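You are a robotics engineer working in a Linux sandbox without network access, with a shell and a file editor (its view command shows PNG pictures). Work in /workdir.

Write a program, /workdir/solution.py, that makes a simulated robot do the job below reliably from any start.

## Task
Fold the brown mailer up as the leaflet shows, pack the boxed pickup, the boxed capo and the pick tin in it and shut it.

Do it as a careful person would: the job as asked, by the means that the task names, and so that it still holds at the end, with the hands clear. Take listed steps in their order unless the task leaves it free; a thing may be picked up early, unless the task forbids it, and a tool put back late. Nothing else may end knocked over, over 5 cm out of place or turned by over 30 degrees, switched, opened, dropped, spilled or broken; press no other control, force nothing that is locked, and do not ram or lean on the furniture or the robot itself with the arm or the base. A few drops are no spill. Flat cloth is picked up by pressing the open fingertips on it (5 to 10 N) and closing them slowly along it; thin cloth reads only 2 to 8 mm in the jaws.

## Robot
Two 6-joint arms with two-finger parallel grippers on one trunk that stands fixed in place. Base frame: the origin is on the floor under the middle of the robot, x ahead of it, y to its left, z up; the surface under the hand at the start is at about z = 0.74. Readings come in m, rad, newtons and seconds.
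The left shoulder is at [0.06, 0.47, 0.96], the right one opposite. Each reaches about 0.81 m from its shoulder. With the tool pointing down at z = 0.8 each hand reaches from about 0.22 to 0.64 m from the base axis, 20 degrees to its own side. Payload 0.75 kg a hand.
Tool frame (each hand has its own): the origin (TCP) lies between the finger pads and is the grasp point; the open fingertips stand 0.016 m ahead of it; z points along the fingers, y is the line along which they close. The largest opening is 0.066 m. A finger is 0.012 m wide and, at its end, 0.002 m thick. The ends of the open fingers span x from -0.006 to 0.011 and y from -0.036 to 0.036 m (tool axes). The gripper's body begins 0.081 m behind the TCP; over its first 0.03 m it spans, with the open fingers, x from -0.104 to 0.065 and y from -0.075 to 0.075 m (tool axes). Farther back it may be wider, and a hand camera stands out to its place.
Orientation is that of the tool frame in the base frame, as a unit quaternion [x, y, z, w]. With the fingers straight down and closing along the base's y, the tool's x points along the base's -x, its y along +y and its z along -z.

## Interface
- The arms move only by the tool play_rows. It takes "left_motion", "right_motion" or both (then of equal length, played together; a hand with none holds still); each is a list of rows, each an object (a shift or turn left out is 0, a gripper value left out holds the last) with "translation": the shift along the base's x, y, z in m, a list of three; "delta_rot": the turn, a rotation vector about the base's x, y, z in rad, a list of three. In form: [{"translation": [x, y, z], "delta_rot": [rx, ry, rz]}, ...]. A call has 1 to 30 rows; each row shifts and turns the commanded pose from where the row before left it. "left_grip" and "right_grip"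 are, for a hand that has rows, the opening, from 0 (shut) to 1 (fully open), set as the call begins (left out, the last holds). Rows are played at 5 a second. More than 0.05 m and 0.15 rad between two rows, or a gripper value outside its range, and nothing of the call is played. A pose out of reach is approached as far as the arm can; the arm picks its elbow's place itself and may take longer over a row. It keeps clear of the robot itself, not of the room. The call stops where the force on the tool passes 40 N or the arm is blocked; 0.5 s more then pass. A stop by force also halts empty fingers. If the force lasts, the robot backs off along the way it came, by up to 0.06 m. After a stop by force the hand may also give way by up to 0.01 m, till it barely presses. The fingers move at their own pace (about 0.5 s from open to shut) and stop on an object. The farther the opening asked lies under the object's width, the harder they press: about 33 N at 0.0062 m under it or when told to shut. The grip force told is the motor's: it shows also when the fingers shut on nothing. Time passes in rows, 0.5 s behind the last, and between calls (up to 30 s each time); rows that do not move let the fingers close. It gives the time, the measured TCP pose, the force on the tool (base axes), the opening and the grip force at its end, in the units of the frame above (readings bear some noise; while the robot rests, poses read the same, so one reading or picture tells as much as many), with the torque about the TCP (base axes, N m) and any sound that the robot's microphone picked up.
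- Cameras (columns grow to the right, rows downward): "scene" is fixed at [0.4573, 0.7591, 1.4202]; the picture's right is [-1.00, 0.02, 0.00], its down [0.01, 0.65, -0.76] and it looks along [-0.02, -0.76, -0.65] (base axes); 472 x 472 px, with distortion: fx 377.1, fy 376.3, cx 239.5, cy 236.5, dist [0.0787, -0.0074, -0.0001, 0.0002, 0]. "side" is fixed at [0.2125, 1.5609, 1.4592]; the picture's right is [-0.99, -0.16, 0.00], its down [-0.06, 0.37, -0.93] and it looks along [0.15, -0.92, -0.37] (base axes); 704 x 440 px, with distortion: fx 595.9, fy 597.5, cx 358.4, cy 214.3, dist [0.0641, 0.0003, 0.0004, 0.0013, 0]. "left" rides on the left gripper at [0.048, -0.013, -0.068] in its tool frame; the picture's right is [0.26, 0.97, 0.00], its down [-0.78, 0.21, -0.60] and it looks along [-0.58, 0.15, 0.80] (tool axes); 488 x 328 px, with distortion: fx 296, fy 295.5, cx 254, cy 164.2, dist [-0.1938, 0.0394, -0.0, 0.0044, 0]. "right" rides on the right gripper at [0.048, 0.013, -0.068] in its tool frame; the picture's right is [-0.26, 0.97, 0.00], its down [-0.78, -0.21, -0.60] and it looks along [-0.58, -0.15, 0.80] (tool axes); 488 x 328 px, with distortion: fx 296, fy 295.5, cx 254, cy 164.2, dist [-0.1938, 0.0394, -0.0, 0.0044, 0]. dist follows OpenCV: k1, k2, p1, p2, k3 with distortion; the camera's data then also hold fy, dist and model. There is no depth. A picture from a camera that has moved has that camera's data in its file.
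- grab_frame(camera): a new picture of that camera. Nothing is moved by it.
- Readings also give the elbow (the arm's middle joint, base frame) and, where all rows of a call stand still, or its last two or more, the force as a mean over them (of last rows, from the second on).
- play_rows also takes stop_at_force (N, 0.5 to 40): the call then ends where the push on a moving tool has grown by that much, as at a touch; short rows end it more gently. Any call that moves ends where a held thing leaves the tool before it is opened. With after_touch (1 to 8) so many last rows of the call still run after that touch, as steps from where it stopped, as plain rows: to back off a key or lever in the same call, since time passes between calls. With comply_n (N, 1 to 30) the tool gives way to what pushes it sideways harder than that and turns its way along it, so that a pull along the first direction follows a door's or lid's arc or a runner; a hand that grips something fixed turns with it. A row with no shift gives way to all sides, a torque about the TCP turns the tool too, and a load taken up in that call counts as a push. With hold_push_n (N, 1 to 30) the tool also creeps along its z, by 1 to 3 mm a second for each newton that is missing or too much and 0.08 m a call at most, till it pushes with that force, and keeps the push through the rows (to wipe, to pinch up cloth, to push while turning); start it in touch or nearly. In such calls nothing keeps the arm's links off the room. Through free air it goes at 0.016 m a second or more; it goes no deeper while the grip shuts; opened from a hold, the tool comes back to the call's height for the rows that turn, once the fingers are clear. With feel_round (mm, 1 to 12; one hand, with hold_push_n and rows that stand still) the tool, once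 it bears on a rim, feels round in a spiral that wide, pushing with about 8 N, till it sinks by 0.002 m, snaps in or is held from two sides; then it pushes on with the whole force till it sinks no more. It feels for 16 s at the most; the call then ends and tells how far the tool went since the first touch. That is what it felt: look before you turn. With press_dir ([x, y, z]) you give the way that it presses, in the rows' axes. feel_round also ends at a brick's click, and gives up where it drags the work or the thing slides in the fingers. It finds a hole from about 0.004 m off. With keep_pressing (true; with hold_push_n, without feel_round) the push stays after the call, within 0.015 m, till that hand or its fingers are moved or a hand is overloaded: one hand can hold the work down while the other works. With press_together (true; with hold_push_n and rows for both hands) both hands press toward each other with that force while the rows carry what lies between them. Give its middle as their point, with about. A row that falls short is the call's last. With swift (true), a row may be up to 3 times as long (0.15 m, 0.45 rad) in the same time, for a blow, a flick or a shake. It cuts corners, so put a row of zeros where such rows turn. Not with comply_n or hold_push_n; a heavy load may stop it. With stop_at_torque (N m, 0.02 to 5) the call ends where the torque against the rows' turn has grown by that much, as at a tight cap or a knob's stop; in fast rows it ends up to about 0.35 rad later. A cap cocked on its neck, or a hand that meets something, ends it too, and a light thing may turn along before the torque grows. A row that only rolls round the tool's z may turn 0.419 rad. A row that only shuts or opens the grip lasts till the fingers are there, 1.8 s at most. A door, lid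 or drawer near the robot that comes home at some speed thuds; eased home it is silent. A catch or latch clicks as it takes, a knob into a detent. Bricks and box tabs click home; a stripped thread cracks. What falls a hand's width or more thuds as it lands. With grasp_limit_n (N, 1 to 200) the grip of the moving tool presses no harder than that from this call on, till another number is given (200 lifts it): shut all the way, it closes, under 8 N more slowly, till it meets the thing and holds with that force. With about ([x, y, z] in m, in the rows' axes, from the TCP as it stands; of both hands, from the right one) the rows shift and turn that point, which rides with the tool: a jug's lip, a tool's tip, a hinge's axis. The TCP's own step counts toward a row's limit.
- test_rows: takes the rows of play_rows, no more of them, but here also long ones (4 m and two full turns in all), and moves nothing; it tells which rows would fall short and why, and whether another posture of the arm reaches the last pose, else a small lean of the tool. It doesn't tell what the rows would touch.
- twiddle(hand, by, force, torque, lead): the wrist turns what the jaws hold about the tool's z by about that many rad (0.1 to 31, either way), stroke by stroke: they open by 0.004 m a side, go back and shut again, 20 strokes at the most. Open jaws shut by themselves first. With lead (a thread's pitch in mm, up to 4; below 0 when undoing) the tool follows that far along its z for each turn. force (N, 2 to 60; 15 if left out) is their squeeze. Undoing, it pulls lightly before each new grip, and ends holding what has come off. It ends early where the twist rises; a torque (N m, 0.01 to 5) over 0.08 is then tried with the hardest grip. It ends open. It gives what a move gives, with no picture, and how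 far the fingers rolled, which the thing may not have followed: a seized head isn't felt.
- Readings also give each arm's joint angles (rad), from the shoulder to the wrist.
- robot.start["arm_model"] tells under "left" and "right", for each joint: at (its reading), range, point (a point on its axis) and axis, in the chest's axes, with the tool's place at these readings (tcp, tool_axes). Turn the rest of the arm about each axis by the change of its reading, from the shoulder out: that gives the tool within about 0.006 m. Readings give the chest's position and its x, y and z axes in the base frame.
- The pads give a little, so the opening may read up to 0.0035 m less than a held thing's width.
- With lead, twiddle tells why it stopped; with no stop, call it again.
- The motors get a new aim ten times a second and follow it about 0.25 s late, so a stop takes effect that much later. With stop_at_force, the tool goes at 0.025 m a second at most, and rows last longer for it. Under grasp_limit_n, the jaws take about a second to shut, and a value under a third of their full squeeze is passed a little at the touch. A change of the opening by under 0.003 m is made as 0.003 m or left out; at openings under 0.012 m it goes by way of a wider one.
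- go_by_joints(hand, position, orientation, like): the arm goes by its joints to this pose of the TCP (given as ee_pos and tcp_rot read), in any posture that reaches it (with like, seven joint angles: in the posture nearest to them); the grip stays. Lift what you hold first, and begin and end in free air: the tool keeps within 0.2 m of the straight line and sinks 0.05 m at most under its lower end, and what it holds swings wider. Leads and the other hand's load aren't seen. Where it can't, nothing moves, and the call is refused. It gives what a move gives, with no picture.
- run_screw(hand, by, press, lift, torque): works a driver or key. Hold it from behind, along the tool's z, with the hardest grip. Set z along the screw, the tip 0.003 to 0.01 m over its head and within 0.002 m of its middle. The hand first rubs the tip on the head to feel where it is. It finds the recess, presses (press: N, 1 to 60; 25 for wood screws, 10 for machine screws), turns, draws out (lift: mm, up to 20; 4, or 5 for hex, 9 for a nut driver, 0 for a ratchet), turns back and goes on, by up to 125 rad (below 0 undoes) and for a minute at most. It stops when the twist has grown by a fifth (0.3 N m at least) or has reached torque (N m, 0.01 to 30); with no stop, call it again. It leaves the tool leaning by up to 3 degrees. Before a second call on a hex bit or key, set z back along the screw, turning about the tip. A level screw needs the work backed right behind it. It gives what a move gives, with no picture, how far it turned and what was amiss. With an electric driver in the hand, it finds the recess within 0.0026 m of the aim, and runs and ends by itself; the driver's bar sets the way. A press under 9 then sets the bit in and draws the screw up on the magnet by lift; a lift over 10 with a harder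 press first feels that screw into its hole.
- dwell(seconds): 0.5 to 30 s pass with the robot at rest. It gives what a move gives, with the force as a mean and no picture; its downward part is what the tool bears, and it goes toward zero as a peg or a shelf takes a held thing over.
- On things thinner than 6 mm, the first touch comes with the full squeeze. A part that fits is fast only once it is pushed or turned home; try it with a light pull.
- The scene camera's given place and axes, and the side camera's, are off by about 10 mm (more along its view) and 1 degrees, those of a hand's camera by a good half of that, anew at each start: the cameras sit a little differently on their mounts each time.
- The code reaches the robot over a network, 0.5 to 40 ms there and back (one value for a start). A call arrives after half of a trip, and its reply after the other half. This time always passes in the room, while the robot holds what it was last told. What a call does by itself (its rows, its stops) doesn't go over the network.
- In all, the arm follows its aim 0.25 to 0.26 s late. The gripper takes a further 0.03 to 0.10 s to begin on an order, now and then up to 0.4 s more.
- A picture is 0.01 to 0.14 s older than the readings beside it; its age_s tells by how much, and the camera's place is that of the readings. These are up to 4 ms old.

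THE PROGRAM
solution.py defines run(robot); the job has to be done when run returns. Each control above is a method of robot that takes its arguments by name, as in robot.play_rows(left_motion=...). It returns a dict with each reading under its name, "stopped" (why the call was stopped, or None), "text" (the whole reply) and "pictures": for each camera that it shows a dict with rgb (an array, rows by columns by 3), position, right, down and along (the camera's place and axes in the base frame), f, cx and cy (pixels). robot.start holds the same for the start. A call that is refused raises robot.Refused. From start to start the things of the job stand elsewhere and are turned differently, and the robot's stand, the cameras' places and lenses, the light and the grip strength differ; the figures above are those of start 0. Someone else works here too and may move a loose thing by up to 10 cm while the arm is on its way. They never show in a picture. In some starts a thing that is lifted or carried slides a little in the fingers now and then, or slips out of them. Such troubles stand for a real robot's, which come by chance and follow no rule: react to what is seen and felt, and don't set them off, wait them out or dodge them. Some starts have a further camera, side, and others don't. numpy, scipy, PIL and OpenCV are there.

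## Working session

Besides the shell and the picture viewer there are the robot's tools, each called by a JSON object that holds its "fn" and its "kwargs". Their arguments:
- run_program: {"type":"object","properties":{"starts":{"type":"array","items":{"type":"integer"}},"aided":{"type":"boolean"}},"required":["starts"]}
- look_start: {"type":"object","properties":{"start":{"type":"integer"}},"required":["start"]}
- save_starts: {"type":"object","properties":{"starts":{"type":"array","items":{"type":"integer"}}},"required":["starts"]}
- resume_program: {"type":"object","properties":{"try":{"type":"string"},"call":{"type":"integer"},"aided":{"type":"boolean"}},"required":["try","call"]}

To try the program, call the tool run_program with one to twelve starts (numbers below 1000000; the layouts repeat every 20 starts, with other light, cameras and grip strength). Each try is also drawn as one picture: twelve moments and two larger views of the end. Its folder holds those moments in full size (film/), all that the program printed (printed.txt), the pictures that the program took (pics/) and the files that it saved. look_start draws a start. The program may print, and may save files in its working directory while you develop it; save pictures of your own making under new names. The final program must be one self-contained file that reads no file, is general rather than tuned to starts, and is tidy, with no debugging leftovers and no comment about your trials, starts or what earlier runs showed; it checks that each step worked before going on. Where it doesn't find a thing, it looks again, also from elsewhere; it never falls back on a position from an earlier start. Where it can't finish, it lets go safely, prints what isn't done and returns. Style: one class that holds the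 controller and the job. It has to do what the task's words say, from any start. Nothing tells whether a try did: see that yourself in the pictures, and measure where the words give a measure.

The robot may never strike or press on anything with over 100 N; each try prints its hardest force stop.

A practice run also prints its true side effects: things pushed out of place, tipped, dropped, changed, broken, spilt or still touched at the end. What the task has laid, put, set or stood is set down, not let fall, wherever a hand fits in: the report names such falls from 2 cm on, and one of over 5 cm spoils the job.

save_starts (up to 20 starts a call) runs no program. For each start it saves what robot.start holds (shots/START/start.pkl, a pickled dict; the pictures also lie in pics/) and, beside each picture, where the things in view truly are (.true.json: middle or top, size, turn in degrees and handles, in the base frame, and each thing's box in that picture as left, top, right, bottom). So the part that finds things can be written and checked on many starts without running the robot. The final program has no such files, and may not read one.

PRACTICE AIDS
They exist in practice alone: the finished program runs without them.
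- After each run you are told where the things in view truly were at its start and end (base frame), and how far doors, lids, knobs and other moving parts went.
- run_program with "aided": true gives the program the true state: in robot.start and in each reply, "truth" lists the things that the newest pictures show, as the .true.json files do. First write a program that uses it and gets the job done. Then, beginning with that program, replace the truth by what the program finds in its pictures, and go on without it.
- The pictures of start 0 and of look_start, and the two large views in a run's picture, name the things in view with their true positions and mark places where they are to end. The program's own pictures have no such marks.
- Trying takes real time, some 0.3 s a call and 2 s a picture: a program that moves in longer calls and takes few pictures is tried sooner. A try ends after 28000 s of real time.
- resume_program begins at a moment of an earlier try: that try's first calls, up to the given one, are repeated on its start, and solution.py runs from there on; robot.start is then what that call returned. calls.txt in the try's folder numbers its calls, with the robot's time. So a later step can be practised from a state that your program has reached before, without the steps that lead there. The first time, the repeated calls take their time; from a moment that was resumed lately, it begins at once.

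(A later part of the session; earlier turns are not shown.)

```bash
cd /workdir; cat src/b2_see.py
```

```text
    # ---- fitting the mailer's shape to pictures

    def view_from(self, hand, pose, picture):
        """A picture of a hand's camera, with all that is needed to fit the mailer to it."""
        other = OTHER[hand]
        return dict(picture, hand=hand, joints=self.joints(hand, pose), key=object(),
                    arm=self.arm_points(other, self.tip(other), self.width(other)))

    def snap(self, hand):
        self.wait(0.5)
        picture = self.call('grab_frame', camera=hand)['pictures'][hand]
        view = self.view_from(hand, camera_of(picture) @ inverse(self.mount[hand]), picture)
        view['brightness'] = brightness_of(view['rgb'])
        dark = view['brightness'] < 0.42
        self.blind[hand] += 0.25 * (dark - self.blind[hand])
        view['fingers'] = cv2.dilate(np.uint8(dark & (self.blind[hand] > 0.75)), np.ones((5, 5))) > 0
        view['warmth'] = np.where(view['fingers'], np.nan, warmth_of(view['rgb']))
        return view

    def camera(self, view, errors, shake=np.zeros(6)):
        """Where a camera truly was, given its arm's errors: six of the joints and six of the mount."""
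        hand = view['hand']
        return self.chain(hand, view['joints'] + errors[:6])[0] @ self.mount[hand] @ nudge(errors[6:] + shake)

    def belief(self):
        """All that is taken to be known, in the form that the fits work on."""
        return {'spot': spot_of(self.box), **{hand: self.errors[hand].copy() for hand in HANDS},
                **{panel: np.array([float(angle)]) for panel, angle in self.folds.items()}}

    def believe(self, state):
        self.box = on_table(*state['spot'])
        self.folds = {panel: state[panel][0] for panel in PANELS}

    def seen_panels(self, view, state):
        """The poses of all panels, and last of the fingertips, in a camera's axes."""
        hand = view['hand']
        camera = self.camera(view, state[hand], state.get(view['key'], np.zeros(6)))
        panels = inverse(camera) @ on_table(*state['spot']) @ stacked_poses(tuple(state[panel][0] for panel in PANELS))
        return np.vstack([panels, inverse(self.mount[hand] @ nudge(state[hand][6:]))[None]])

    def outline(self, view, state):
        """The edge points that a view should show: panel, place on it, pixel and outward direction in the picture."""
        poses = self.seen_panels(view, state)
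        if 'arm' in view:
            panels, points, along, out = skyline(poses)
        else:
            panels, points, along, out = finger_edges()
            along, out = along @ poses[-1, :3, :3].T, out @ poses[-1, :3, :3].T
        rays = placed(poses, panels, points)
        pixels = project(view, rays)
        normals = unit((project(view, rays + along) - pixels)[:, ::-1] * (1, -1) + 1e-9)
        normals *= np.sign((normals * (project(view, rays + out) - pixels)).sum(1))[:, None]
        keep = np.flatnonzero(in_frame(view, pixels) & (rays[:, 2] > 30))
        if 'arm' in view:
            keep = keep[unhidden(rays[keep], apply(inverse(self.camera(view, state[view['hand']])), view['arm']))]
        return panels[keep], points[keep], pixels[keep], normals[keep]

    def slopes(self, view, state, spreads, panels, points, pixels, normals):
        """How far each edge point moves outward in the picture when an unknown changes by its spread."""
        columns = []
        for name, spread in spreads.items():
            for change in np.diag(spread) / 100:
                moved = pixels
                if name in (view['hand'], view['key'], 'spot', *PANELS):
                    changed = {**state, name: state.get(name, 0) + change}
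                    moved = project(view, placed(self.seen_panels(view, changed), panels, points))
                columns.append(((moved - pixels) * normals).sum(1) * 100)
        return np.array(columns).T

    def fit(self, views, state, spreads, reaches=(24, 14, 8, 5, 4), shake=1):
        """Change the unknowns, each within about its spread, until the edges match the pictures."""
        spreads = {**spreads, **{view['key']: shake * CAMERA_SHAKE for view in views}}
        state = {**{view['key']: np.zeros(6) for view in views}, **state}
        usual = {name: state[name] * (name in ('spot', *PANELS)) for name in spreads}
        scale, ends = np.concatenate(list(spreads.values())), np.cumsum([len(spread) for spread in spreads.values()])
        change = np.concatenate([state[name] - usual[name] for name in spreads]) / scale
        for reach in reaches:
            slopes, gaps = [], []
            for view in views:
                outline = self.outline(view, state)
                gap, _ = find_edges(view['warmth'], *outline[2:], reach)
                slopes.append(self.slopes(view, state, spreads, *(part[~np.isnan(gap)] for part in outline)))
                gaps.append(gap[~np.isnan(gap)])
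            slopes, gaps, step = np.vstack(slopes), np.concatenate(gaps), np.zeros(len(scale))
            for width in np.geomspace(reach, max(reach / 5, 0.8), 6):
                weights = 1 / (1 + ((gaps - slopes @ step) / width) ** 2) ** 2 / (EDGE_NOISE ** 2 + width ** 2)
                knowledge = slopes.T @ (slopes * weights[:, None]) + np.eye(len(scale))
                step = np.linalg.solve(knowledge, slopes.T @ (weights * gaps) - change)
            change += step
            state.update({name: usual[name] + part for name, part in zip(spreads, np.split(change * scale, ends))})
        doubt = np.sqrt(np.diag(np.linalg.inv(knowledge))) * scale
        return state, dict(zip(spreads, np.split(doubt, ends)))

    def on_bare_table(self, view, state, panels, points):
        """Which edge points have the middle of the table behind them."""
        camera = self.camera(view, state[view['hand']])
        rays = placed(self.seen_panels(view, state), panels, points) @ camera[:3, :3].T
        behind = camera[:2, 3] + rays[:, :2] * (camera[2, 3] - TABLE) / np.maximum(-rays[:, 2:], 1)
        return ((behind > BARE_TABLE[0]) & (behind < BARE_TABLE[1])).all(1)

    def agreement(self, views, state, panel=None, within=2.5):
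        """For each edge point that can be seen, of the mailer or of one panel, whether the picture has an edge there."""
        agreed = []
        for view in views:
            panels, points, pixels, normals = self.outline(view, state)
            gap, seen = find_edges(view['warmth'], pixels, normals, int(within) + 1)
            lit = sample(view['brightness'], pixels + 6 * normals) > 0.3
            seen &= (abs(gap) < within) | (lit & self.on_bare_table(view, state, panels, points))
            agreed += list((abs(gap) < within)[seen & (np.isin(panels, BRANCHES[panel]) if panel else True)])
        return np.array(agreed, float)

    def search(self, view, state):
        """The three spots near the believed one at which the mailer's skyline would best part card from table."""
        poses = self.seen_panels(view, state)
        panels, points, _, out = (part[::3] for part in skyline(poses))
        eye, scores = inverse(self.camera(view, state[view['hand']])), []
        pairs = apply(inverse(eye @ on_table(*state['spot'])), np.vstack([placed(poses, panels, points) + far * out for far in (-11, 11)]))
        spots = state['spot'] + grid(-SEARCH_SPAN, SEARCH_SPAN, np.array([12, 12, 3.5]))
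        for some in np.array_split(spots, 60):
            inside, outside = np.split(sample(view['warmth'], project(view, apply(eye @ on_table(*some.T), pairs))), 2, axis=1)
            scores.append(np.nansum(np.clip(inside - outside, -0.07, 0.07) - 0.015, axis=1))
        scores = np.concatenate(scores)
        for _ in range(3):
            best = spots[scores.argmax()]
            scores[(abs(spots - best) < (30, 30, 10)).all(1)] = -np.inf
            yield best

    def scan(self, views, state, panels):
        """The state with the angles for some folds that suit the pictures best."""
        ranges = [np.arange(-3.0, GREATEST_FOLDS.get(panel.split()[-1], 115), 4.5) for panel in panels]
        states = [{**state, **dict(zip(panels, np.transpose([angles])))} for angles in itertools.product(*ranges)]
        return max(states, key=lambda state: (self.agreement(views, state, within=4) - 0.5).sum())

    def recognise(self, views, spreads, unsure=(), shake=1):
        """The state that explains some views, and its doubts; None if there is none."""
        belief = self.belief()
        for spot in itertools.chain([belief['spot']], self.search(views[-1], belief)):
            state, doubt = self.fit(views, {**belief, 'spot': spot}, spreads, shake=shake)
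            for panel in unsure:
                agreed = self.agreement(views, state, panel)
                if len(agreed) > 5 and not mostly(agreed, 5):
                    chain = [panel] + [child for child in unsure if PANELS[child][0] == panel][:1]
                    state, doubt = self.fit(views, self.scan(views, state, chain), spreads, (8, 5, 4))
            if all(mostly(self.agreement([view], state), 30) for view in views):
                return state, doubt
        return None

    # ---- looking

    def would_tell(self, view, state, spreads):
        """What a view would tell about some unknowns, in units of their spreads, and from how many edge points."""
        outline = panels, points, pixels, _ = self.outline(view, state)
        good = (sample(self.blind[view['hand']], pixels) < 0.5) & self.on_bare_table(view, state, panels, points)
        slopes = self.slopes(view, state, {**spreads, view['key']: 2 * CAMERA_SHAKE}, *(part[good] for part in outline))
        told = slopes.T @ slopes / (2 * EDGE_NOISE) ** 2
        return told[:-6, :-6] - told[:-6, -6:] @ np.linalg.solve(told[-6:, -6:] + np.eye(6), told[-6:, :-6]), good.sum()

    def vantages(self, hand, targets, distances, steepest=48):
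        """Free poses, drawn by chance, from which a hand's camera looks down at one of some points."""
        obstacles = self.obstacles(hand)
        for _ in range(3000):
            bearing, toward = self.random.uniform(0, 360, 2)
            pose = hand_pose((0, 0, 0), bearing, self.random.uniform(0, 55), toward)
            camera = pose @ self.mount[hand]
            if -camera[2, 2] < cos_sin(steepest)[1]:
                continue
            pose[:3, 3] = self.random.choice(targets) - apply(camera, (0, 0, self.random.uniform(*distances)))
            points = apply(pose, gripper_points(OPEN))
            if (points[:, 2].min() > TABLE + 70 and (points[:, :2] @ FREE_SPACE[:, :2].T < FREE_SPACE[:, 2]).all()
                    and (pose @ self.mount[hand])[0, 3] > PLATFORM_EDGE + 35 and self.slack(hand, pose[None]) > 0.1
                    and obstacles.query(self.arm_points(hand, pose, OPEN), distance_upper_bound=45)[0].min() > 40):
                yield pose

    def view(self, hand, spreads, wanted, views, far=False):
        """Take the picture that adds most to what some views tell about the wanted unknowns."""
        state = self.belief()
        known = sum((self.would_tell(view, state, spreads)[0] for view in views), np.eye(sum(map(len, spreads.values()))))
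        weights = np.concatenate([np.full(len(spread), (name in wanted) / len(spread)) for name, spread in spreads.items()])
        card = self.card_points()

        def worth(pose):
            view = self.view_from(hand, pose, self.robot.start['pictures'][hand])
            view['joints'] -= self.errors[hand][:6]
            told, count = self.would_tell(view, state, spreads)
            doubts = np.diag(np.linalg.inv(known + told))
            way = abs(view['joints'] - self.read_joints(hand)) @ (1, 1, 1, 0.4, 0.4, 0.3)
            return (1.5 if far else 0.7) * np.log(1 + min(count, 300 if far else 130)) - weights @ np.log(doubts) - way / 5

        poses = list(itertools.islice(self.vantages(hand, (card + card.mean(0)) / 2, (340, 470) if far else (210, 380)), 40))
        if not poses:
            raise Trouble(f'the {hand} hand has no room to look from')
        self.travel(hand, max(poses, key=worth), grip=OPEN)
        return self.snap(hand)

    def look(self, hand):
        """Find where the mailer lies and how its panels stand; those that were worked on may stand at any angle."""
        views, lost, unsure = [], False, [panel for panel in PANELS if panel in self.unsure]
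        for _ in range(6):
            spreads = {'spot': np.array([8, 8, 3.0])}
            spreads.update({panel: np.array([12.0 if panel in unsure else 5.0]) for panel in self.raised_panels(unsure)})
            view = self.view(hand, spreads, ('spot', *unsure), views, lost)
            for some in ([views + [view]] if views else []) + [[view]]:
                found = self.recognise(some, spreads, unsure)
                self.noted(some, found, unsure)  #DEV
                lost = not found
                if found and (len(some) > len(views) or len(views) < 2 or not self.lies_at(found[0]['spot'], (15, 15, 5))):
                    views, (state, doubt) = some, found
                    self.believe(state)
                    if (doubt['spot'] < (2.2, 2.2, 1)).all() and all(
                            doubt[panel] < 4 and mostly(self.agreement(views, state, panel), 5) for panel in unsure):
                        return self.unsure.clear()
                    break
        if not views:
            raise Trouble('the mailer is not to be seen')
        self.unsure.clear()

    def raised_panels(self, unsure):
        """The panels that are folded or may be, and those that hang on them."""
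        numbers = {number for panel, angle in self.folds.items() if abs(angle) > 4 or panel in unsure for number in BRANCHES[panel]}
        return [panel for number, panel in enumerate(PANELS) if number in numbers and 'inner' not in panel]

    def calibrate(self, count):
        """Learn the errors of the arms and their cameras from many views of the flat blank."""
        spreads = {'spot': np.array([20, 20, 6.0]), **dict.fromkeys(HANDS, ARM_ERRORS)}
        for _ in range(3):
            views, fingers = [], []
            for hand in HANDS:
                own = []
                for _ in range(count + 5):
                    view = self.view(hand, spreads, [hand], views + own, far=not own)
                    found = self.recognise([view], {'spot': spreads['spot']}, shake=12)
                    self.noted([view], found)  #DEV
                    if found:
                        view['floor'] = self.seen_panels(view, found[0])[0]
                        own.append(view)
                        self.believe(found[0])
                    if len(own) == count:
                        break
                else:
                    raise Trouble('the blank is not to be seen')
                views += own
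                fingers.append(dict(own[0], key=object(), warmth=-0.2 * np.median([view['brightness'] for view in own], 0)))
                del fingers[-1]['arm']
                self.park(hand)
            if self.reconcile(views, fingers, spreads):
                return
        raise Trouble('the views of the blank do not agree')

    def reconcile(self, views, fingers, spreads):
        """Fit the arms' errors to views that each have been fitted alone; tells whether all of them then agree."""
        state = self.belief()
        for view in views:
            off = inverse(self.camera(view, state[view['hand']] * (np.arange(12) < 6))) @ self.box @ inverse(view['floor'])
            state[view['key']] = np.r_[off[:3, 3], turn_between(np.eye(4), off)] - state[view['hand']][6:]
        state, _ = self.fit(views, state, spreads, (6, 8, 5))
        state, doubt = self.fit(views + fingers, state, spreads, (12, 8, 5, 3))
        shakes = [np.linalg.norm(state[view['key']] / CAMERA_SHAKE) for view in views]
        self.calibrated(views, fingers, state, doubt, shakes)  #DEV
        if max(shakes) > 9 or not all(mostly(self.agreement([view], state), 20) for view in views):
            return False
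        self.believe(state)
        self.table_tint = np.nanmedian([self.tint_around(view, state) for view in views if view['hand'] == 'right'], 0)
        for hand in HANDS:
            self.errors[hand] = state[hand]
            self.resume(hand, self.sent[hand])
        return True

    def tint_around(self, view, state):
        _, _, pixels, normals = self.outline(view, state)
        return [np.nanmedian(sample(layer + 0 * view['warmth'], pixels + 8 * normals)) for layer in np.moveaxis(tint_of(view['rgb']), -1, 0)]

    # ---- seeing the goods

    def tinted(self, view, tint, within):
        """The pixels of the right camera's picture that have a tint."""
        off = np.linalg.norm(tint_of(view['rgb']) - self.table_tint - tint, axis=-1)
        return cv2.medianBlur(np.uint8((off < within) & ~view['fingers']), 3)

    def pixels_of(self, view, points):
        return project(view, apply(inverse(self.camera(view, self.errors[view['hand']])), points))

    def share_of(self, view, mask, points):
        """The share of those points that a view can show which lie in a mask."""
        pixels = self.pixels_of(view, points)
        shown = sample(1.0 * view['fingers'], pixels) < 0.5
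        return (sample(1.0 * mask, pixels[shown]) > 0.5).sum() / max(shown.sum(), 1)

    def fit_block(self, view, hull, size):
        """The pose of a block that best fills a convex outline in a picture, and how many mm the outline is off."""
        camera = self.camera(view, self.errors['right'])
        lens = np.array([[view['f'], 0, view['cx']], [0, view['fy'], view['cy']], [0, 0, 1]])
        rays = np.c_[cv2.undistortPoints(hull.astype(float), lens, view['dist'])[:, 0], np.ones(len(hull))] @ camera[:3, :3].T
        eye, top = camera[:3, 3], TABLE + BOARD + size[2]
        ways = np.array(cos_sin(np.arange(0, 360, 10)))

        def reach(rays):
            """How far what lies along some rays extends each way, at the height of the block's top."""
            return ((eye[:2] + rays[:, :2] * (eye[2] - top) / np.maximum(-rays[:, 2:], 0.01)) @ ways).max(0)

        def gaps(spot):
            gaps = reach(apply(shift(BOARD * UP) @ on_table(*spot), BLOCK * size) - eye) - seen
            return gaps - np.clip(gaps.mean(), -2, 4)

        seen = reach(rays)
        middle = ways @ seen / 18
        best = least_squares(gaps, min(((*middle, yaw) for yaw in range(0, 180, 15)), key=lambda spot: gaps(spot).std()), loss='soft_l1')
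        return shift(BOARD * UP) @ on_table(*best.x), abs(best.fun).mean()

    def good_in(self, view, name, tolerance):
        """The pose and the size of one of the goods, which may also lie on its side, if a view shows it."""
        (length, width, height), (tint, within), _ = GOODS[name]
        mask, found = self.tinted(view, tint, within), []
        for hull in hulls_of(mask):
            for size, handicap in (((length, width, height), 0), ((length, height, width), 1.2)):
                pose, off = self.fit_block(view, hull, size)
                around = apply(pose, (BLOCK * np.add(size, (44, 44, 0)))[(BLOCK[:, 2] > 0) & (abs(BLOCK[:, :2]).max(1) > 0.4)])
                if off + handicap < tolerance and np.hypot(*pose[:2, 3]) < 800 and self.share_of(view, mask, around) < 0.2:
                    found.append((off + handicap, pose, size))
        self.noted_good(view, name, found)  #DEV
        return min(found, key=lambda one: one[0])[1:] if found else None

    def peer(self, points, distances):
        """Take a steep picture with the right camera that shows as many of some points as can be."""
        card, picture = self.box @ stacked_poses(tuple(self.folds.values())), self.robot.start['pictures']['right']

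        def worth(pose):
            eye = inverse(pose @ self.mount['right'] @ nudge(self.errors['right'][6:]))
            rays = apply(eye, points)
            hidden = cv2.dilate(self.blind['right'], np.ones((25, 25)))
            shown = (sample(hidden, project(picture, rays)) < 0.5) & in_frame(picture, project(picture, rays), 20)
            way = abs(self.joints('right', pose) - self.read_joints('right')) @ (1, 1, 1, 0.4, 0.4, 0.3)
            return 20 * (shown & ~on_card(eye @ card, rays, 0.98)).mean() - 2 * eye[2, 2] - way / 2

        middle = points.mean(0) + self.random.normal(0, 25, (50, 3))
        poses = list(itertools.islice(self.vantages('right', middle, distances, 55), 60))
        if not poses:
            raise Trouble('the right hand has no room to look from')
        self.travel('right', max(poses, key=worth), grip=OPEN)
        return self.snap('right')

    def find_good(self, name, last=None):
        """Look for one of the goods from near where it was last seen, else all over the table."""
        areas = iter(GOODS_AREAS)
        for _ in range(12):
            if last:
                last, before = self.good_in(self.peer(apply(last[0], BLOCK * np.add(last[1], (20, 20, 0))), (180, 250)), name, 3.2), last
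                if last and np.linalg.norm((last[0] - before[0])[:3, 3]) < 25:
                    return last
            elif area := next(areas, None):
                last = self.good_in(self.peer(apply(on_table(*area, 0), BLOCK * (200, 200, 0)), (300, 430)), name, 6)
        raise Trouble(f'the {name} is not to be seen')
```

```bash
cd /workdir; sed -n 205,230p src/a_head.py; cat src/a2_sight.py; ls runs | tail -14; cat d2/lg.py d2/sheet.py
```

```text
                            for x in block[:, 0] for y in block[:, 1] for z in block[:, 2]])

GRIPPER_BODY = np.vstack([grid(*block, 18) for block in GRIPPER_BLOCKS])
CLEARANCE = 24
ARM_ERRORS = np.r_[np.radians([1, 1, 1, 2, 2, 1.5]), 8, 8, 8, np.radians([1, 1, 1])]
CAMERA_SHAKE = np.r_[0.7, 0.7, 0.7, np.radians([0.2, 0.2, 0.2])]
EDGE_NOISE = 1.5
GREATEST_FOLDS = {'floor': 55, 'outer': 50, 'back': 94, 'lid': 94}
SEARCH_SPAN = np.array([132, 168, 49])
BARE_TABLE = (195, -110), (640, 540)
FREE_SPACE = np.array([(1, 0, 530), (1, 0.7, 770)])


def gripper_points(width):
    fingers = [(x * (6 + back / 3), side * (width / 2 + outer * back * 0.3), -back)
               for back in range(0, 73, 12) for x in (-1, 1) for side in (-1, 1) for outer in (0, 1)]
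    return np.vstack([GRIPPER_BODY, fingers])


# Pictures.
def nudge(by):
    """A small shift (mm) and turn (rad)."""
    return pose_of(cv2.Rodrigues(np.array(by[3:6], float))[0], by[:3])


def camera_of(picture):
    rot = Rotation.from_matrix(np.c_[picture['right'], picture['down'], picture['along']]).as_matrix()
    return pose_of(rot, np.array(picture['position']) * 1000)


def project(picture, points):
    """The pixels of points that are given in the camera's axes."""
    x, y = np.moveaxis(points[..., :2] / np.maximum(points[..., 2:], 1), -1, 0)
    k1, k2, p1, p2, k3 = picture['dist']
    r = np.minimum(x * x + y * y, 2)
    grow = 1 + r * (k1 + r * (k2 + r * k3))
    return np.stack([picture['f'] * (x * grow + 2 * p1 * x * y + p2 * (r + 2 * x * x)) + picture['cx'],
                     picture['fy'] * (y * grow + p1 * (r + 2 * y * y) + 2 * p2 * x * y) + picture['cy']], -1)


def sample(layer, pixels):
    """A map's values at pixels; NaN off the picture."""
    return map_coordinates(layer, [pixels[..., 1], pixels[..., 0]], order=1, cval=np.nan)


def in_frame(picture, pixels, margin=6):
    return ((pixels > margin) & (pixels < np.subtract(picture['rgb'].shape[1::-1], margin))).all(-1)


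def disc(size):
    return cv2.getStructuringElement(cv2.MORPH_ELLIPSE, (size, size))


def warmth_of(rgb):
    """How much redder than blue each pixel is, which tells card from table; NaN on the black grippers."""
    red, green, blue = np.moveaxis(cv2.GaussianBlur(rgb.astype(np.float32), (0, 0), 0.8), -1, 0)
    total = red + green + blue
    light = np.percentile(total, 75)
    black = ((total < 0.42 * light) & (red - blue < 0.1 * total + 4)).astype(np.uint8)
    black = cv2.dilate(cv2.morphologyEx(black, cv2.MORPH_OPEN, np.ones((5, 5))), np.ones((5, 5)))
    return np.where(black, np.nan, (red - blue) / (total + 12))


def brightness_of(rgb):
    grey = cv2.GaussianBlur(rgb.astype(np.float32), (0, 0), 0.8).sum(-1)
    return np.minimum(grey / np.percentile(grey, 75), 1)


def tint_of(rgb):
    """Each pixel's colour apart from its brightness, with light print taken out."""
    logs = np.log(cv2.morphologyEx(cv2.GaussianBlur(rgb.astype(np.float32), (0, 0), 0.6), cv2.MORPH_OPEN, disc(9)) + 4)
    return logs[..., ::2] - logs[..., 1:2]


def hulls_of(mask):
    """The convex outlines of a mask's patches, alone and together with their neighbours."""
    for gap in (5, 25):
        count, groups = cv2.connectedComponents(cv2.dilate(mask, disc(gap)))
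        for group in range(1, count):
            pixels = cv2.findNonZero(np.uint8(groups == group) * mask)
            hull = cv2.convexHull(pixels)
            if 400 < cv2.contourArea(hull) < len(pixels) * 7:
                yield hull


def sides_of(outline):
    """The corners of a convex outline, its sides and their outward normals."""
    corners = cv2.convexHull(np.array(outline, np.float32))[:, 0].astype(float)
    sides = np.roll(corners, -1, 0) - corners
    return corners, sides, unit(sides[:, ::-1] * (1, -1))


def rim_points():
    """Points along the sides of all panels: their panel's number, their place and their outward direction."""
    found = [(number, (*(corner + part * side), CARD / 2), (*normal, 0))
             for number, sides in enumerate(PANEL_SIDES) for corner, side, normal in zip(*sides)
             for count in [int(np.hypot(*side) / 5)] for part in (np.arange(count) + 0.5) / max(count, 1)]
    return [np.array(column) for column in zip(*found)]


PANEL_SIDES = [sides_of(panel[3]) for panel in PANELS.values()]
RIM_PANEL, RIM_POINT, RIM_OUTWARD = rim_points()


def on_card(poses, rays, within=np.inf):
    """Which rays from the origin meet one of the panels at these poses, within a part of their length."""
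    met = np.zeros(rays.shape[:-1], bool)
    for pose, (corners, _, normals) in zip(poses, PANEL_SIDES):
        eye, ways = -pose[:3, 3] @ pose[:3, :3], rays @ pose[:3, :3]
        far = (CARD / 2 - eye[2]) / (ways[..., 2:] + 1e-12)
        inside = (eye + far * ways)[..., :2] @ normals.T < (corners * normals).sum(1) + 1
        met |= inside.all(-1) & (far[..., 0] > 0) & (far[..., 0] < within)
    return met


def placed(poses, panels, points):
    return np.einsum('nij,nj->ni', poses[panels, :3, :3], points) + poses[panels, :3, 3]


def skyline(poses):
    """The points at which panels at these poses stand out against what is behind them, seen from the origin.

    Gives each one's panel, its place on that panel, and the directions along the edge and away from it.
    """
    rot, rays = poses[RIM_PANEL, :3, :3], placed(poses, RIM_PANEL, RIM_POINT)
    outward = np.einsum('nij,nj->ni', rot, RIM_OUTWARD)
    along = np.cross(outward, rot[:, :, 2])
    out = unit(np.cross(along, rays))
    out *= np.sign((out * outward).sum(1))[:, None]
    points = RIM_POINT + np.sign((out * rot[:, :, 2]).sum(1))[:, None] * UP * CARD / 2
    rays = unit(placed(poses, RIM_PANEL, points))
    keep = (abs((along * rays).sum(1)) < 0.97) & ~on_card(poses, rays + np.multiply.outer((0.007, 0.02), out)).any(0)
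    return RIM_PANEL[keep], points[keep], along[keep], out[keep]


def finger_edges():
    """The same for the open fingers as their camera sees them; they count as one more panel."""
    found = []
    for side in (-1, 1):
        for start, way, length, out in (((-3.5, 32.8, 0), (-0.349, 0.095, -1), 34, (-1, -1, 0)),
                                        ((6.25, 34.95, 0), (0.209, 0.419, -1), 34, (1, 0, 1)),
                                        ((-3.5, 32.8, 0), (1, 0, 0), 9.5, (0, -1, 1))):
            found += [np.array([np.add(start, np.multiply(way, step)), way, out]) * (1, side, 1)
                      for step in np.arange(1.5, length - 1, 0.7)]
    return np.full(len(found), len(PANELS)), *np.swapaxes(found, 0, 1)


def unhidden(rays, blockers):
    depth = blockers @ unit(rays).T
    return ~(((blockers ** 2).sum(1)[:, None] - depth ** 2 < 100) & (depth > 30) & (depth < np.linalg.norm(rays, axis=1))).any(0)


def find_edges(warmth, pixels, normals, reach):
    """How far along each normal the card ends (NaN where it does not), and whether the place can be seen at all."""
    steps = np.arange(-reach - 4, reach + 5)
    lines = sample(warmth, pixels[:, None] + steps[:, None] * normals[:, None])
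    drop = np.nan_to_num(lines[:, :-6] + lines[:, 1:-5] + 2 * lines[:, 2:-4] - 2 * lines[:, 4:-2] - lines[:, 5:-1] - lines[:, 6:]) / 4
    before, peak, after = drop[:, :-2], drop[:, 1:-1], drop[:, 2:]
    scores = np.minimum(peak, 0.1) * (peak >= np.maximum(before, after)) * (peak > 0.045) / (1 + (steps[4:-4] / reach) ** 2)
    best = np.arange(len(lines)), scores.argmax(1)
    fine = (before - after)[best] / np.minimum(2 * (before + after - 2 * peak)[best], -1e-9)
    return np.where(scores[best] > 0, steps[4:-4][best[1]] + fine, np.nan), ~np.isnan(lines[:, reach:reach + 9]).any(1)


def mostly(agreed, least):
    return len(agreed) >= least and agreed.mean() > 0.7
068_start209
068_start211
069_start302
069_start303
069_start304
069_start305
069_start307
069_start309
069_start310
069_start311
069_start313
069_start316
069_start318
069_start319
import sys;sys.path.insert(0,'/workdir/d2')
from vl import *
P,L=load(sys.argv[1]);a,b=map(int,sys.argv[2:4])
for l in L:
    if a<=l['n']<=b and 'left_ee_pos' in l:
        P.reading=l;P.errors=l['errors'];o=''
        for h in (sys.argv[4:] or HANDS):o+=f" | {h[0]} {apply(inverse(l['box']),P.tip(h)[:3,3])} e{l['box'][:3,:3].T@(P.tip(h)-l['goal'][h])[:3,3]} F{np.round(l[h+'_contact_force'])} w{P.width(h):.1f}"
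        print(l['n'],'/'.join(w for w in l['where'][1:] if w not in('move','move_hands','play','call'))[-28:],o,(l['stopped'] or '')[:30])
import sys,pickle,cv2,numpy as np,glob
run=sorted(glob.glob(f'/workdir/runs/{sys.argv[1]}*'))[0]
L=pickle.load(open(run+'/log.pkl','rb'))['log']
P=[(f"{l['n']} {l.get('tag','')}",)+l['pic']+(l['box'],l['n']) for l in L if 'pic' in l]
if len(sys.argv)<3:print([(p[0],p[1][:2]) for p in P]);sys.exit()
N=[int(i) for i in sys.argv[2].split(',')] if ':' not in sys.argv[2] else range(*map(int,sys.argv[2].split(':')))
sel=[p for p in P if p[4] in N]
sys.path.insert(0,'/workdir/dev');from vis0 import proj
out=[];W,H=480,340;span=float(sys.argv[3]) if len(sys.argv)>3 else .55
for tag,c,p,box,_ in sel:
    im=(p['rgb'] if p['rgb'].ndim==3 else cv2.imdecode(p['rgb'],1))[...,::-1]
    if c in('left','right'):im=cv2.resize(cv2.rotate(im,cv2.ROTATE_180),(W,322));im=np.vstack([im,np.zeros((H-322,W,3),np.uint8)])
    else:
        ce=box[:3,3]/1000+box[:3,1]*.03+[0,0,.06]
        u=proj(p,ce);k=W/(span*p['f']/np.linalg.norm(ce-p['position']))
        im=cv2.warpAffine(im,np.array([[k,0,W/2-k*u[0]],[0,k,H/2-k*u[1]]]),(W,H),flags=cv2.INTER_CUBIC)
    im=(255*(im/255.)**.75).astype(np.uint8);cv2.putText(im,f'{tag} {c}',(4,H-6),0,.55,(0,255,255),2);out.append(im)
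n=min(3 if len(out)in(5,6,9) else 4,len(out))
while len(out)%n:out.append(out[0]*0)
cv2.imwrite('/workdir/tmp/a.png',np.vstack([np.hstack(out[i:i+n]) for i in range(0,len(out),n)]))
```

```bash
cd /workdir; sed -n '/CHECK 13/,$p' runs/069_start303/out.txt | cut -c1-170; python d2/lg.py 069_start303 988 1016 | cut -c1-210
```

```text
CHECK 13 919 t=1432 [358.  85. -12.] RI=96 RFE=90 RT=83 RO=90 RBE=90 F=89 B=90 LBE=90 LO=90 LFE=90 LI=98 LT=81
923 look r1 132:0.94 e[-1.8 -1.3  0.6] d1.3 LT=90(81)~5 RT=90(83)~5
928 pinch: box[ 0.  2. -1.]  w8.4 e[-1. -1. -1.]
935 look l1 156:0.93 e[-0.7  1.6 -1.2] d1.8 LT=90(81)~5
944 pinch: box[2. 2. 0.]  w2.0 e[ 0. -1.  0.]
949 look l1 114:0.96 e[-0.9  0.9  0.3] d1.7 LT=90(81)~5
955 pinch: box[ 1.  1. -0.] L=-2 w1.7 e[ 0. -0.  1.]
957 top: box[ 1.  1. -0.] L=-0 T=111 w1.7 e[ 0. -1.  2.]
962 free: box[ 2.  1. -0.] T=58 w24.9 e[1. 0. 1.]
967 look l1 177:0.98 e[2.2 3.2 0.5] d1.8 T=56(58)~1 LT=89(81)~5
CHECK 14 968 t=1525 [391. 131. -91.] RI=95 RFE=90 RT=84 RO=90 RBE=90 F=90 B=89 LBE=90 LO=90 LFE=90 T=58 LI=98 LT=81
973 swept: box[ 3. -2. -1.] LW=117 w65.5 e[-2. -1.  0.]
977 top: box[ 3. -2. -1.] LW=161 w14.2 e[-3.  2.  0.]
980 free: box[ 3. -2. -1.] LW=93 w66.1 e[-0. -0.  1.]
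985 look l1 129:0.98 e[4.2 0.7 0.6] d1.6 LW=95(93)~1 LT=89(82)~5
CHECK 15 988 t=1570 [393. 129. -91.] RI=95 RFE=90 RT=84 RO=90 RBE=90 F=90 B=90 LBE=90 LO=90 LFE=90 T=58 LW=93 LI=98 LT=82
995 pinch: box[ 2. -2. -1.]  w1.7 e[ 0. -2. -1.]
1001 look r1 209:0.98 e[-1.4  1.6  0.7] d1.6 LT=89(82)~5
1006 swept: box[-1.  1.  0.] L=9 RW=24 w65.5 e[23. 30.  1.]
1010 top: box[-1.  0.  0.] RW=19 T=56 w13.3 e[12. 15.  1.]
1013 free: box[12. -7. -8.] RW=12 w65.8 e[2. 1. 1.]
1018 look r1 137:0.90 e[2.7 1.4 0. ] d4.3 LT=89(82)~5 RFE=82(90)~2 RW=97(12)~2
1023 look r2 251:0.98 e[-1.7  2.4  0. ] d1.3 LT=88(82)~5 RFE=81(90)~2 RBE=82(90)~1 RW=10(12)~1
1027 look r3 186:0.91 e[-0.1  1.6  0.2] d0.9 LT=88(82)~5 RFE=81(90)~1 RBE=82(90)~1 RW=11(10)~0
Trouble in folding the right wing: the right wing panel stands at 11 degrees.
TROUBLE 1027 the right wing panel stands at 11 degrees ['wing', 'expect']
1030 trouble: box[ 2.  0. -0.] L=2 T=52 w2.0 e[  4. -10.  -1.] w65.8 e[ 2. -1.  0.]
1044 look l1 237:0.78 e[ 0.3  1.4 -0. ] d1.3 LT=88(82)~5 RFE=80(90)~4 RBE=82(90)~5 RO=96(90)~1
1051 pinch: box[ 2. -1.  0.]  w1.7 e[ 0. -1. -0.]
1056 look r1 269:0.85 e[-1.   2.   0.6] d1.5 LT=88(82)~5 RFE=81(90)~3 RBE=82(90)~5
1061 swept: box[ 2.  1. -1.] L=-1 RW=120 w65.8 e[ 1. -0.  0.]
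1065 top: box[ 2.  1. -1.] L=1 RW=165 w12.8 e[ 3.  5. -0.]
1068 free: box[ 2.  1. -1.] RW=98 w66.1 e[ 0. -1.  1.]
1072 look r1 138:0.97 e[0.8 3.6 0.4] d1.3 LT=88(82)~5 RFE=81(90)~5 RBE=84(90)~2 RW=97(98)~1
CHECK 16 1075 t=1750 [381. 121. -97.] RI=95 RFE=90 RT=84 RO=90 RBE=90 F=90 B=90 RW=98 LBE=90 LO=90 LFE=90 T=52 LW=93 LI=98 LT=82
1081 look l1 230:0.91 e[1.2 2.6 0.5] d1.5 L=-1(0)~1 LT=88(82)~5 RFE=81(90)~4 RBE=83(90)~4 RO=96(90)~1
1085 0,55.37096570298583,62: box[ 3. -1. -0.] T=60 w61.8 e[ 0. -0.  1.]
1087 5,82,62: box[ 3. -1. -0.] L=6 T=81 w61.8 e[-0.  0.  3.]
1089 10,99,56: box[ 3. -1. -0.] L=10 T=96 w55.7 e[-0.  1.  5.]
1091 18,103,46: box[ 3. -1. -0.] L=16 T=101 w45.8 e[0. 1. 5.]
1093 30,108,46: box[ 3. -1. -0.] L=27 T=103 w46.4 e[1. 2. 9.]
1095 42,111,46: box[ 3. -1. -0.] L=40 T=107 w46.7 e[1. 2. 8.]
1097 55,112,46: box[ 3.  1. -0.] L=54 w46.7 e[ 3. -0.  5.]
1099 68,112,46: box[ 3.  1. -0.] L=70 T=104 w46.7 e[ 3. -2.  2.]
1101 70: box[ 2. -1.  1.]  w65.8 e[2. 3. 3.]
1103 80: box[ 2. -1.  1.] L=79 T=99 w65.8 e[2. 2. 3.]
1105 91: box[ 2. -1.  1.] L=91 T=89 w65.8 e[1. 2. 3.]
1107 pressed: box[ 2. -1.  1.]  w66.1 e[1. 1. 2.]
1112 free: box[ 1. -2.  1.]  w65.5 e[-1. -0.  1.]
1116 look l1 313:0.73 e[ 0.2  2.2 -0.2] d1.2 L=87(91)~1 LT=88(82)~5 RFE=81(90)~3 RBE=83(90)~5
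1121 look l2 267:0.92 e[0.8 1.8 0. ] d0.8 L=88(91)~0 LT=88(82)~5 RFE=80(90)~1 RBE=80(90)~1
CHECK 17 1122 t=1822 [380. 121. -97.] RI=95 RFE=90 RT=84 RO=90 RBE=90 F=89 B=91 L=91 RW=98 LBE=90 LO=90 LFE=90 T=88 LW=92 LI=98 LT=82
1132 end: box[ 2. -1. -0.] 
988 wait  | l [-18.9 -61.2 273.7] e[-1.   0.3  0. ] F[-8.  7. -3.] w66.1 | r [ 39.6 -67.2  79.4] e[ 2.2 -0.6  1.1] F[ 9. 16. -6.] w30.2 
989 wing/steady/park/travel  | l [-18.6 -60.9 274. ] e[-0.7  0.6  0.3] F[-6.  5. -2.] w66.1 | r [ 407.9 -135.9  190.4] e[ 2.  -0.4  0.4] F[ 7.  6. -0.] w30.2 
990 wing/steady/park/travel  | l [-18.4 -61.2 274.1] e[-0.5  0.4  0.4] F[-6.  5. -2.] w66.1 | r [412.2 -36.4 189.9] e[ 2.8 -1.8 -0.1] F[-6. -5. -2.] w30.2 
991 eady/hold_front/pinch/travel  | l [  -5.7 -113.3  110.4] e[-0.5 -1.2  0.4] F[ 1. -2.  5.] w66.1 | r [411.8 -34.9 190.5] e[ 2.5 -0.4  0.5] F[-7. -3. -2.] w30.2 
992 eady/hold_front/pinch/travel  | l [ -6.5 -59.7  80.5] e[-1.6  0.3  0. ] F[-6.  7.  2.] w29.9 | r [411.7 -34.7 190.5] e[ 2.3 -0.2  0.5] F[-5. -4. -2.] w30.2 
993 wing/steady/hold_front/pinch  | l [  4.5 -61.8  49.4] e[-0.5 -1.8 -0.6] F[-6.  6.  3.] w29.9 | r [411.7 -34.6 190.6] e[ 2.3 -0.1  0.6] F[-5. -3. -1.] w30.2 
994 wing/steady/hold_front/pinch  | l [  5.2 -61.8  49.3] e[ 0.2 -1.8 -0.7] F[-7.  8.  1.] w1.7 | r [411.6 -34.5 190.7] e[2.2 0.  0.7] F[-5. -3. -1.] w30.2 
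996 wing/steady  | l [  5.3 -62.3  49.1] e[ 0.3 -2.3 -0.9] F[-1. -1.  7.] w1.7 | r [411.6 -34.4 190.8] e[2.2 0.1 0.8] F[-4. -2. -0.] w30.2 
997 steady/look/look/view/travel  | l [  5.1 -62.5  49.1] e[ 0.1 -2.5 -0.9] F[ 1. -2.  6.] w1.7 | r [216.6   2.4 245.6] e[ 93.9 -19.6 -26.6] F[-6. -9. -2.] w30.2 
998 steady/look/look/view/travel  | l [  5.  -62.6  49. ] e[-0.  -2.6 -1. ] F[ 1. -2.  7.] w1.7 | r [124.   21.3 272.4] e[ 1.2 -0.7  0.2] F[ -6. -12.   0.] w30.2 
999 steady/look/look/view/travel  | l [  5.  -62.6  49. ] e[-0.  -2.6 -1. ] F[ 1. -1.  8.] w1.7 | r [122.6  22.1 273.6] e[-0.2  0.1  1.4] F[-4. -9. -1.] w66.1 
1000 ady/look/look/view/snap/wait  | l [  5.  -62.6  49. ] e[-0.  -2.6 -1. ] F[ 1. -1.  6.] w1.7 | r [122.5  22.1 273.7] e[-0.3  0.1  1.5] F[-4. -8. -0.] w66.1 
1002 wing/fold_wing/travel  | l [  4.5 -59.   49. ] e[-0.1 -2.6 -1. ] F[ 1. -2.  8.] w1.7 | r [150.8 123.1 191.5] e[ -4.3 -25.4  21.5] F[1. 2. 3.] w66.1 
1003 wing/fold_wing/travel  | l [  4.5 -59.1  49. ] e[-0.1 -2.7 -1. ] F[ 2. -2.  6.] w1.7 | r [156.5 148.4 168.6] e[ 1.4 -0.1 -1.4] F[2. 0. 3.] w66.1 
1004 wing/fold_wing/travel  | l [  4.6 -59.1  49. ] e[-0.1 -2.8 -1. ] F[ 1. -1.  8.] w1.7 | r [133.6 118.1 131.2] e[-0.9 -1.6 -0.5] F[2. 0. 3.] w66.1 
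1005 wing/fold_wing  | l [  2.7 -58.6  49.1] e[-1.9 -2.2 -0.9] F[ 0.  0. 12.] w1.7 | r [ 94.4  85.4 133.2] e[23.1 30.   1.1] F[ -6. -14.   4.] w65.5 
1007 wing/fold_wing  | l [  2.4 -58.8  49.1] e[-2.2 -2.5 -0.9] F[ 0.  1. 12.] w1.7 | r [ 81.5  78.6 132.7] e[17.1 23.2  0.7] F[ -7. -13.   4.] w44.1 
1008 wing/fold_wing  | l [  2.4 -58.8  49.1] e[-2.2 -2.5 -0.9] F[-0.  0. 11.] w1.7 | r [ 73.1  73.4 132. ] e[13.7 18.   0. ] F[ -8. -12.   4.] w25.8 
1009 wing/fold_wing  | l [  2.4 -58.9  49.1] e[-2.2 -2.6 -0.9] F[ 1.  0. 11.] w1.7 | r [ 68.3  70.6 132.6] e[11.9 15.2  0.6] F[ -9. -12.   3.] w13.3 
1011 wing/fold_wing/wait  | l [  2.3 -59.   49.1] e[-2.4 -2.7 -0.9] F[-0.  0. 11.] w1.7 | r [ 67.3  70.9 132.8] e[10.9 15.5  0.8] F[-4. -8.  4.] w13.3 
1012 wing/fold_wing  | l [  7.4 -66.8  48.9] e[  2.8 -10.4  -1.1] F[-3. -1. 10.] w2.3 | r [157.   56.7 154.2] e[1.7 0.6 1.1] F[12.  7. -7.] w65.8 
1014 expect/look/look/view/travel  | l [  7.4 -66.5  48.9] e[  2.8 -10.2  -1.1] F[-2. -1. 11.] w2.3 | r [ 79.7  34.7 273. ] e[ 31.8   6.4 -44.7] F[ 4.  4. -6.] w65.8 
1015 expect/look/look/view/travel  | l [  7.5 -66.4  48.9] e[  2.9 -10.1  -1.1] F[-2. -1. 11.] w2.3 | r [ 48.9  27.  320.4] e[ 1.1 -1.3  2.8] F[10. 12.  2.] w65.8 
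1016 expect/look/look/view/travel  | l [  7.5 -66.4  48.9] e[  2.9 -10.1  -1.1] F[-2. -1. 11.] w2.3 | r [ 27.2  -2.5 317.9] e[ 0.  -1.9  0.2] F[ -8. -13.  -3.] w65.8 
```

```bash
cd /workdir; python d2/sheet.py 069_start303 | cut -c1-4000 | tail -c 1500; ls runs/069_start303 runs/069_start303/film; cat d2/vl.py | head -30
```

```text
 ('768 ', 'ri'), ('774 pinch', 'ri'), ('782 ', 'le'), ('790 ', 'ri'), ('794 ', 'ri'), ('799 ', 'ri'), ('806 picked', 'ri'), ('812 ', 'le'), ('816 over', 'ri'), ('822 placed', 'ri'), ('827 ', 'ri'), ('834 ', 'ri'), ('838 ', 'ri'), ('842 ', 'ri'), ('851 picked', 'ri'), ('857 ', 'le'), ('861 over', 'ri'), ('868 placed', 'ri'), ('873 ', 'ri'), ('880 ', 'ri'), ('884 ', 'ri'), ('888 ', 'ri'), ('897 picked', 'ri'), ('903 ', 'le'), ('907 over', 'ri'), ('913 placed', 'ri'), ('918 ', 'ri'), ('923 ', 'ri'), ('928 pinch', 'ri'), ('935 ', 'le'), ('944 pinch', 'ri'), ('949 ', 'le'), ('955 pinch', 'le'), ('957 top', 'le'), ('962 free', 'le'), ('967 ', 'le'), ('973 swept', 'le'), ('977 top', 'le'), ('980 free', 'le'), ('985 ', 'le'), ('995 pinch', 'le'), ('1001 ', 'ri'), ('1006 swept', 'ri'), ('1010 top', 'ri'), ('1013 free', 'ri'), ('1018 ', 'ri'), ('1023 ', 'ri'), ('1027 ', 'ri'), ('1028 trouble', 'sc'), ('1029 trouble', 'le'), ('1030 trouble', 'ri'), ('1044 ', 'le'), ('1051 pinch', 'le'), ('1056 ', 'ri'), ('1061 swept', 'ri'), ('1065 top', 'ri'), ('1068 free', 'ri'), ('1072 ', 'ri'), ('1081 ', 'le'), ('1085 0,55.37096570298583,62', 'le'), ('1087 5,82,62', 'le'), ('1089 10,99,56', 'le'), ('1091 18,103,46', 'le'), ('1093 30,108,46', 'le'), ('1095 42,111,46', 'le'), ('1097 55,112,46', 'le'), ('1099 68,112,46', 'le'), ('1101 70', 'le'), ('1103 80', 'le'), ('1105 91', 'le'), ('1107 pressed', 'le'), ('1111 free', 'le'), ('1112 free', 'si'), ('1116 ', 'le'),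 ('1121 ', 'le'), ('1132 end', 'sc')]
runs/069_start303:
calls.txt
ck_0.pkl
ck_1.pkl
ck_10.pkl
ck_11.pkl
ck_12.pkl
ck_13.pkl
ck_14.pkl
ck_15.pkl
ck_16.pkl
ck_17.pkl
ck_2.pkl
ck_3.pkl
ck_4.pkl
ck_5.pkl
ck_6.pkl
ck_7.pkl
ck_8.pkl
ck_9.pkl
film
film.png
log.pkl
out.txt
pics
printed.txt
solution.py

runs/069_start303/film:
00_0s.png
01_54s.png
02_107s.png
03_171s.png
04_274s.png
05_428s.png
06_710s.png
07_881s.png
08_1086s.png
09_1340s.png
10_1653s.png
11_1840s.png
import sys,pickle,glob,numpy as np,time
G={};exec(''.join(open(f).read() for f in sorted(glob.glob('/workdir/src/*.py'),key=lambda f:(f.split('/')[-1][0],f.split('/')[-1][1]!='_',f))),G);globals().update(G)
np.set_printoptions(precision=1,suppress=True,linewidth=200)
def brief(n): return ''.join(w[0] for w in n.split()).upper() if ' ' in n else n[0].upper()
def load(run):
    D=pickle.load(open(sorted(glob.glob(f'/workdir/runs/{run}*'))[0]+'/log.pkl','rb'))
    for l in D['log']:
        if 'pic' in l and l['pic'][1]['rgb'].ndim<3:l['pic'][1]['rgb']=cv2.imdecode(l['pic'][1]['rgb'],1)
    class R:start=D['start']
    P=MailerPacker(R);P.mount=D['mount'];P.noted=lambda *a:None;return P,D['log']
def restore(P,L,i):
    """view of log entry i, with P set to the moment before it"""
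    l=L[i];h,p=l['pic'];P.reading=[e for e in L[:i] if 'left_ee_pos' in e][-1];P.errors=l['errors'];P.goal=l['goal'];P.box=l['box'];P.folds=dict(l['folds'])
    P.call=lambda *a,**k:{'pictures':{h:p}};v=P.snap(h);v['n']=l['n'];v['noted']=l.get('noted',[]);return v
def pics(L):return [i for i,l in enumerate(L) if 'pic' in l and l['pic'][0] in HANDS]
def at(P,L,n):return restore(P,L,[i for i in pics(L) if L[i]['n']>=n][0])
def state_of(v):
    N=v['noted'][-1];st=dict(N['state'])
    if N['shake'] is not None:st[v['key']]=N['shake']
    return st
def draw(P,v,st,txt='',k=1):
    im=cv2.resize(np.ascontiguousarray(v['rgb'][...,::-1]),None,fx=k,fy=k,interpolation=cv2.INTER_CUBIC)
    im[cv2.resize(np.isnan(v['warmth']).astype(np.uint8),None,fx=k,fy=k)>0,0]=90
    if st:
      pa,pt,px,no=P.outline(v,st);gap,seen=find_edges(v['warmth'],px,no,3)
      for u,g,s in zip(px,gap,seen):cv2.circle(im,tuple((((u+.5)*k-.5)*16).astype(int).tolist()),18,(0,255,0) if abs(g)<2.5 else (0,0,255) if s else (255,200,0),-1,cv2.LINE_AA,4)
    im=np.ascontiguousarray(im[::-1,::-1]);cv2.putText(im,txt,(4,im.shape[0]-6),0,.5,(0,255,255),1);return im
def sheet(ims,n=3):
    while len(ims)%n:ims.append(ims[0]*0)
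    cv2.imwrite('/workdir/tmp/a.png',np.vstack([np.hstack(ims[i:i+n]) for i in range(0,len(ims),n)]))
```

```bash
cd /workdir; python d2/sheet.py 069_start303 973,977,1006,1010,1013,1061,1065,1068; cp tmp/a.png tmp/b.png; python d2/lg.py 069_start303 1056 1068 right | cut -c1-150
```

```text
1057 wing/fold_wing/travel  | r [115.2  99.7 194.2] e[-19.3 -13.6  24.2] F[13.  9. -4.] w65.8 
1058 wing/fold_wing/travel  | r [135.4 113.2 171.2] e[ 0.9 -0.1  1.2] F[12.  7. -5.] w65.8 
1059 wing/fold_wing/travel  | r [136.4 113.7 133.8] e[1.8 0.4 0.8] F[1. 0. 3.] w65.8 
1060 wing/fold_wing  | r [ 72.5  49.  129.9] e[ 1.2 -0.   0.1] F[-8. -9.  3.] w65.8 
1062 wing/fold_wing  | r [ 65.5  49.6 129.8] e[1.2 0.5 0.1] F[ -9. -11.   3.] w44.1 
1063 wing/fold_wing  | r [ 61.6  50.9 129.7] e[ 2.3  1.9 -0. ] F[-10. -10.   4.] w26.1 
1064 wing/fold_wing  | r [ 59.9  53.8 129.7] e[ 3.5  4.8 -0. ] F[ -8. -10.   3.] w12.8 
1066 wing/fold_wing/wait  | r [ 59.   54.2 130. ] e[2.6 5.2 0.3] F[-5. -7.  3.] w12.8 
1067 wing/fold_wing  | r [155.5  48.9 151.4] e[ 0.2 -0.8  0.6] F[10.  7. -7.] w66.1 
```

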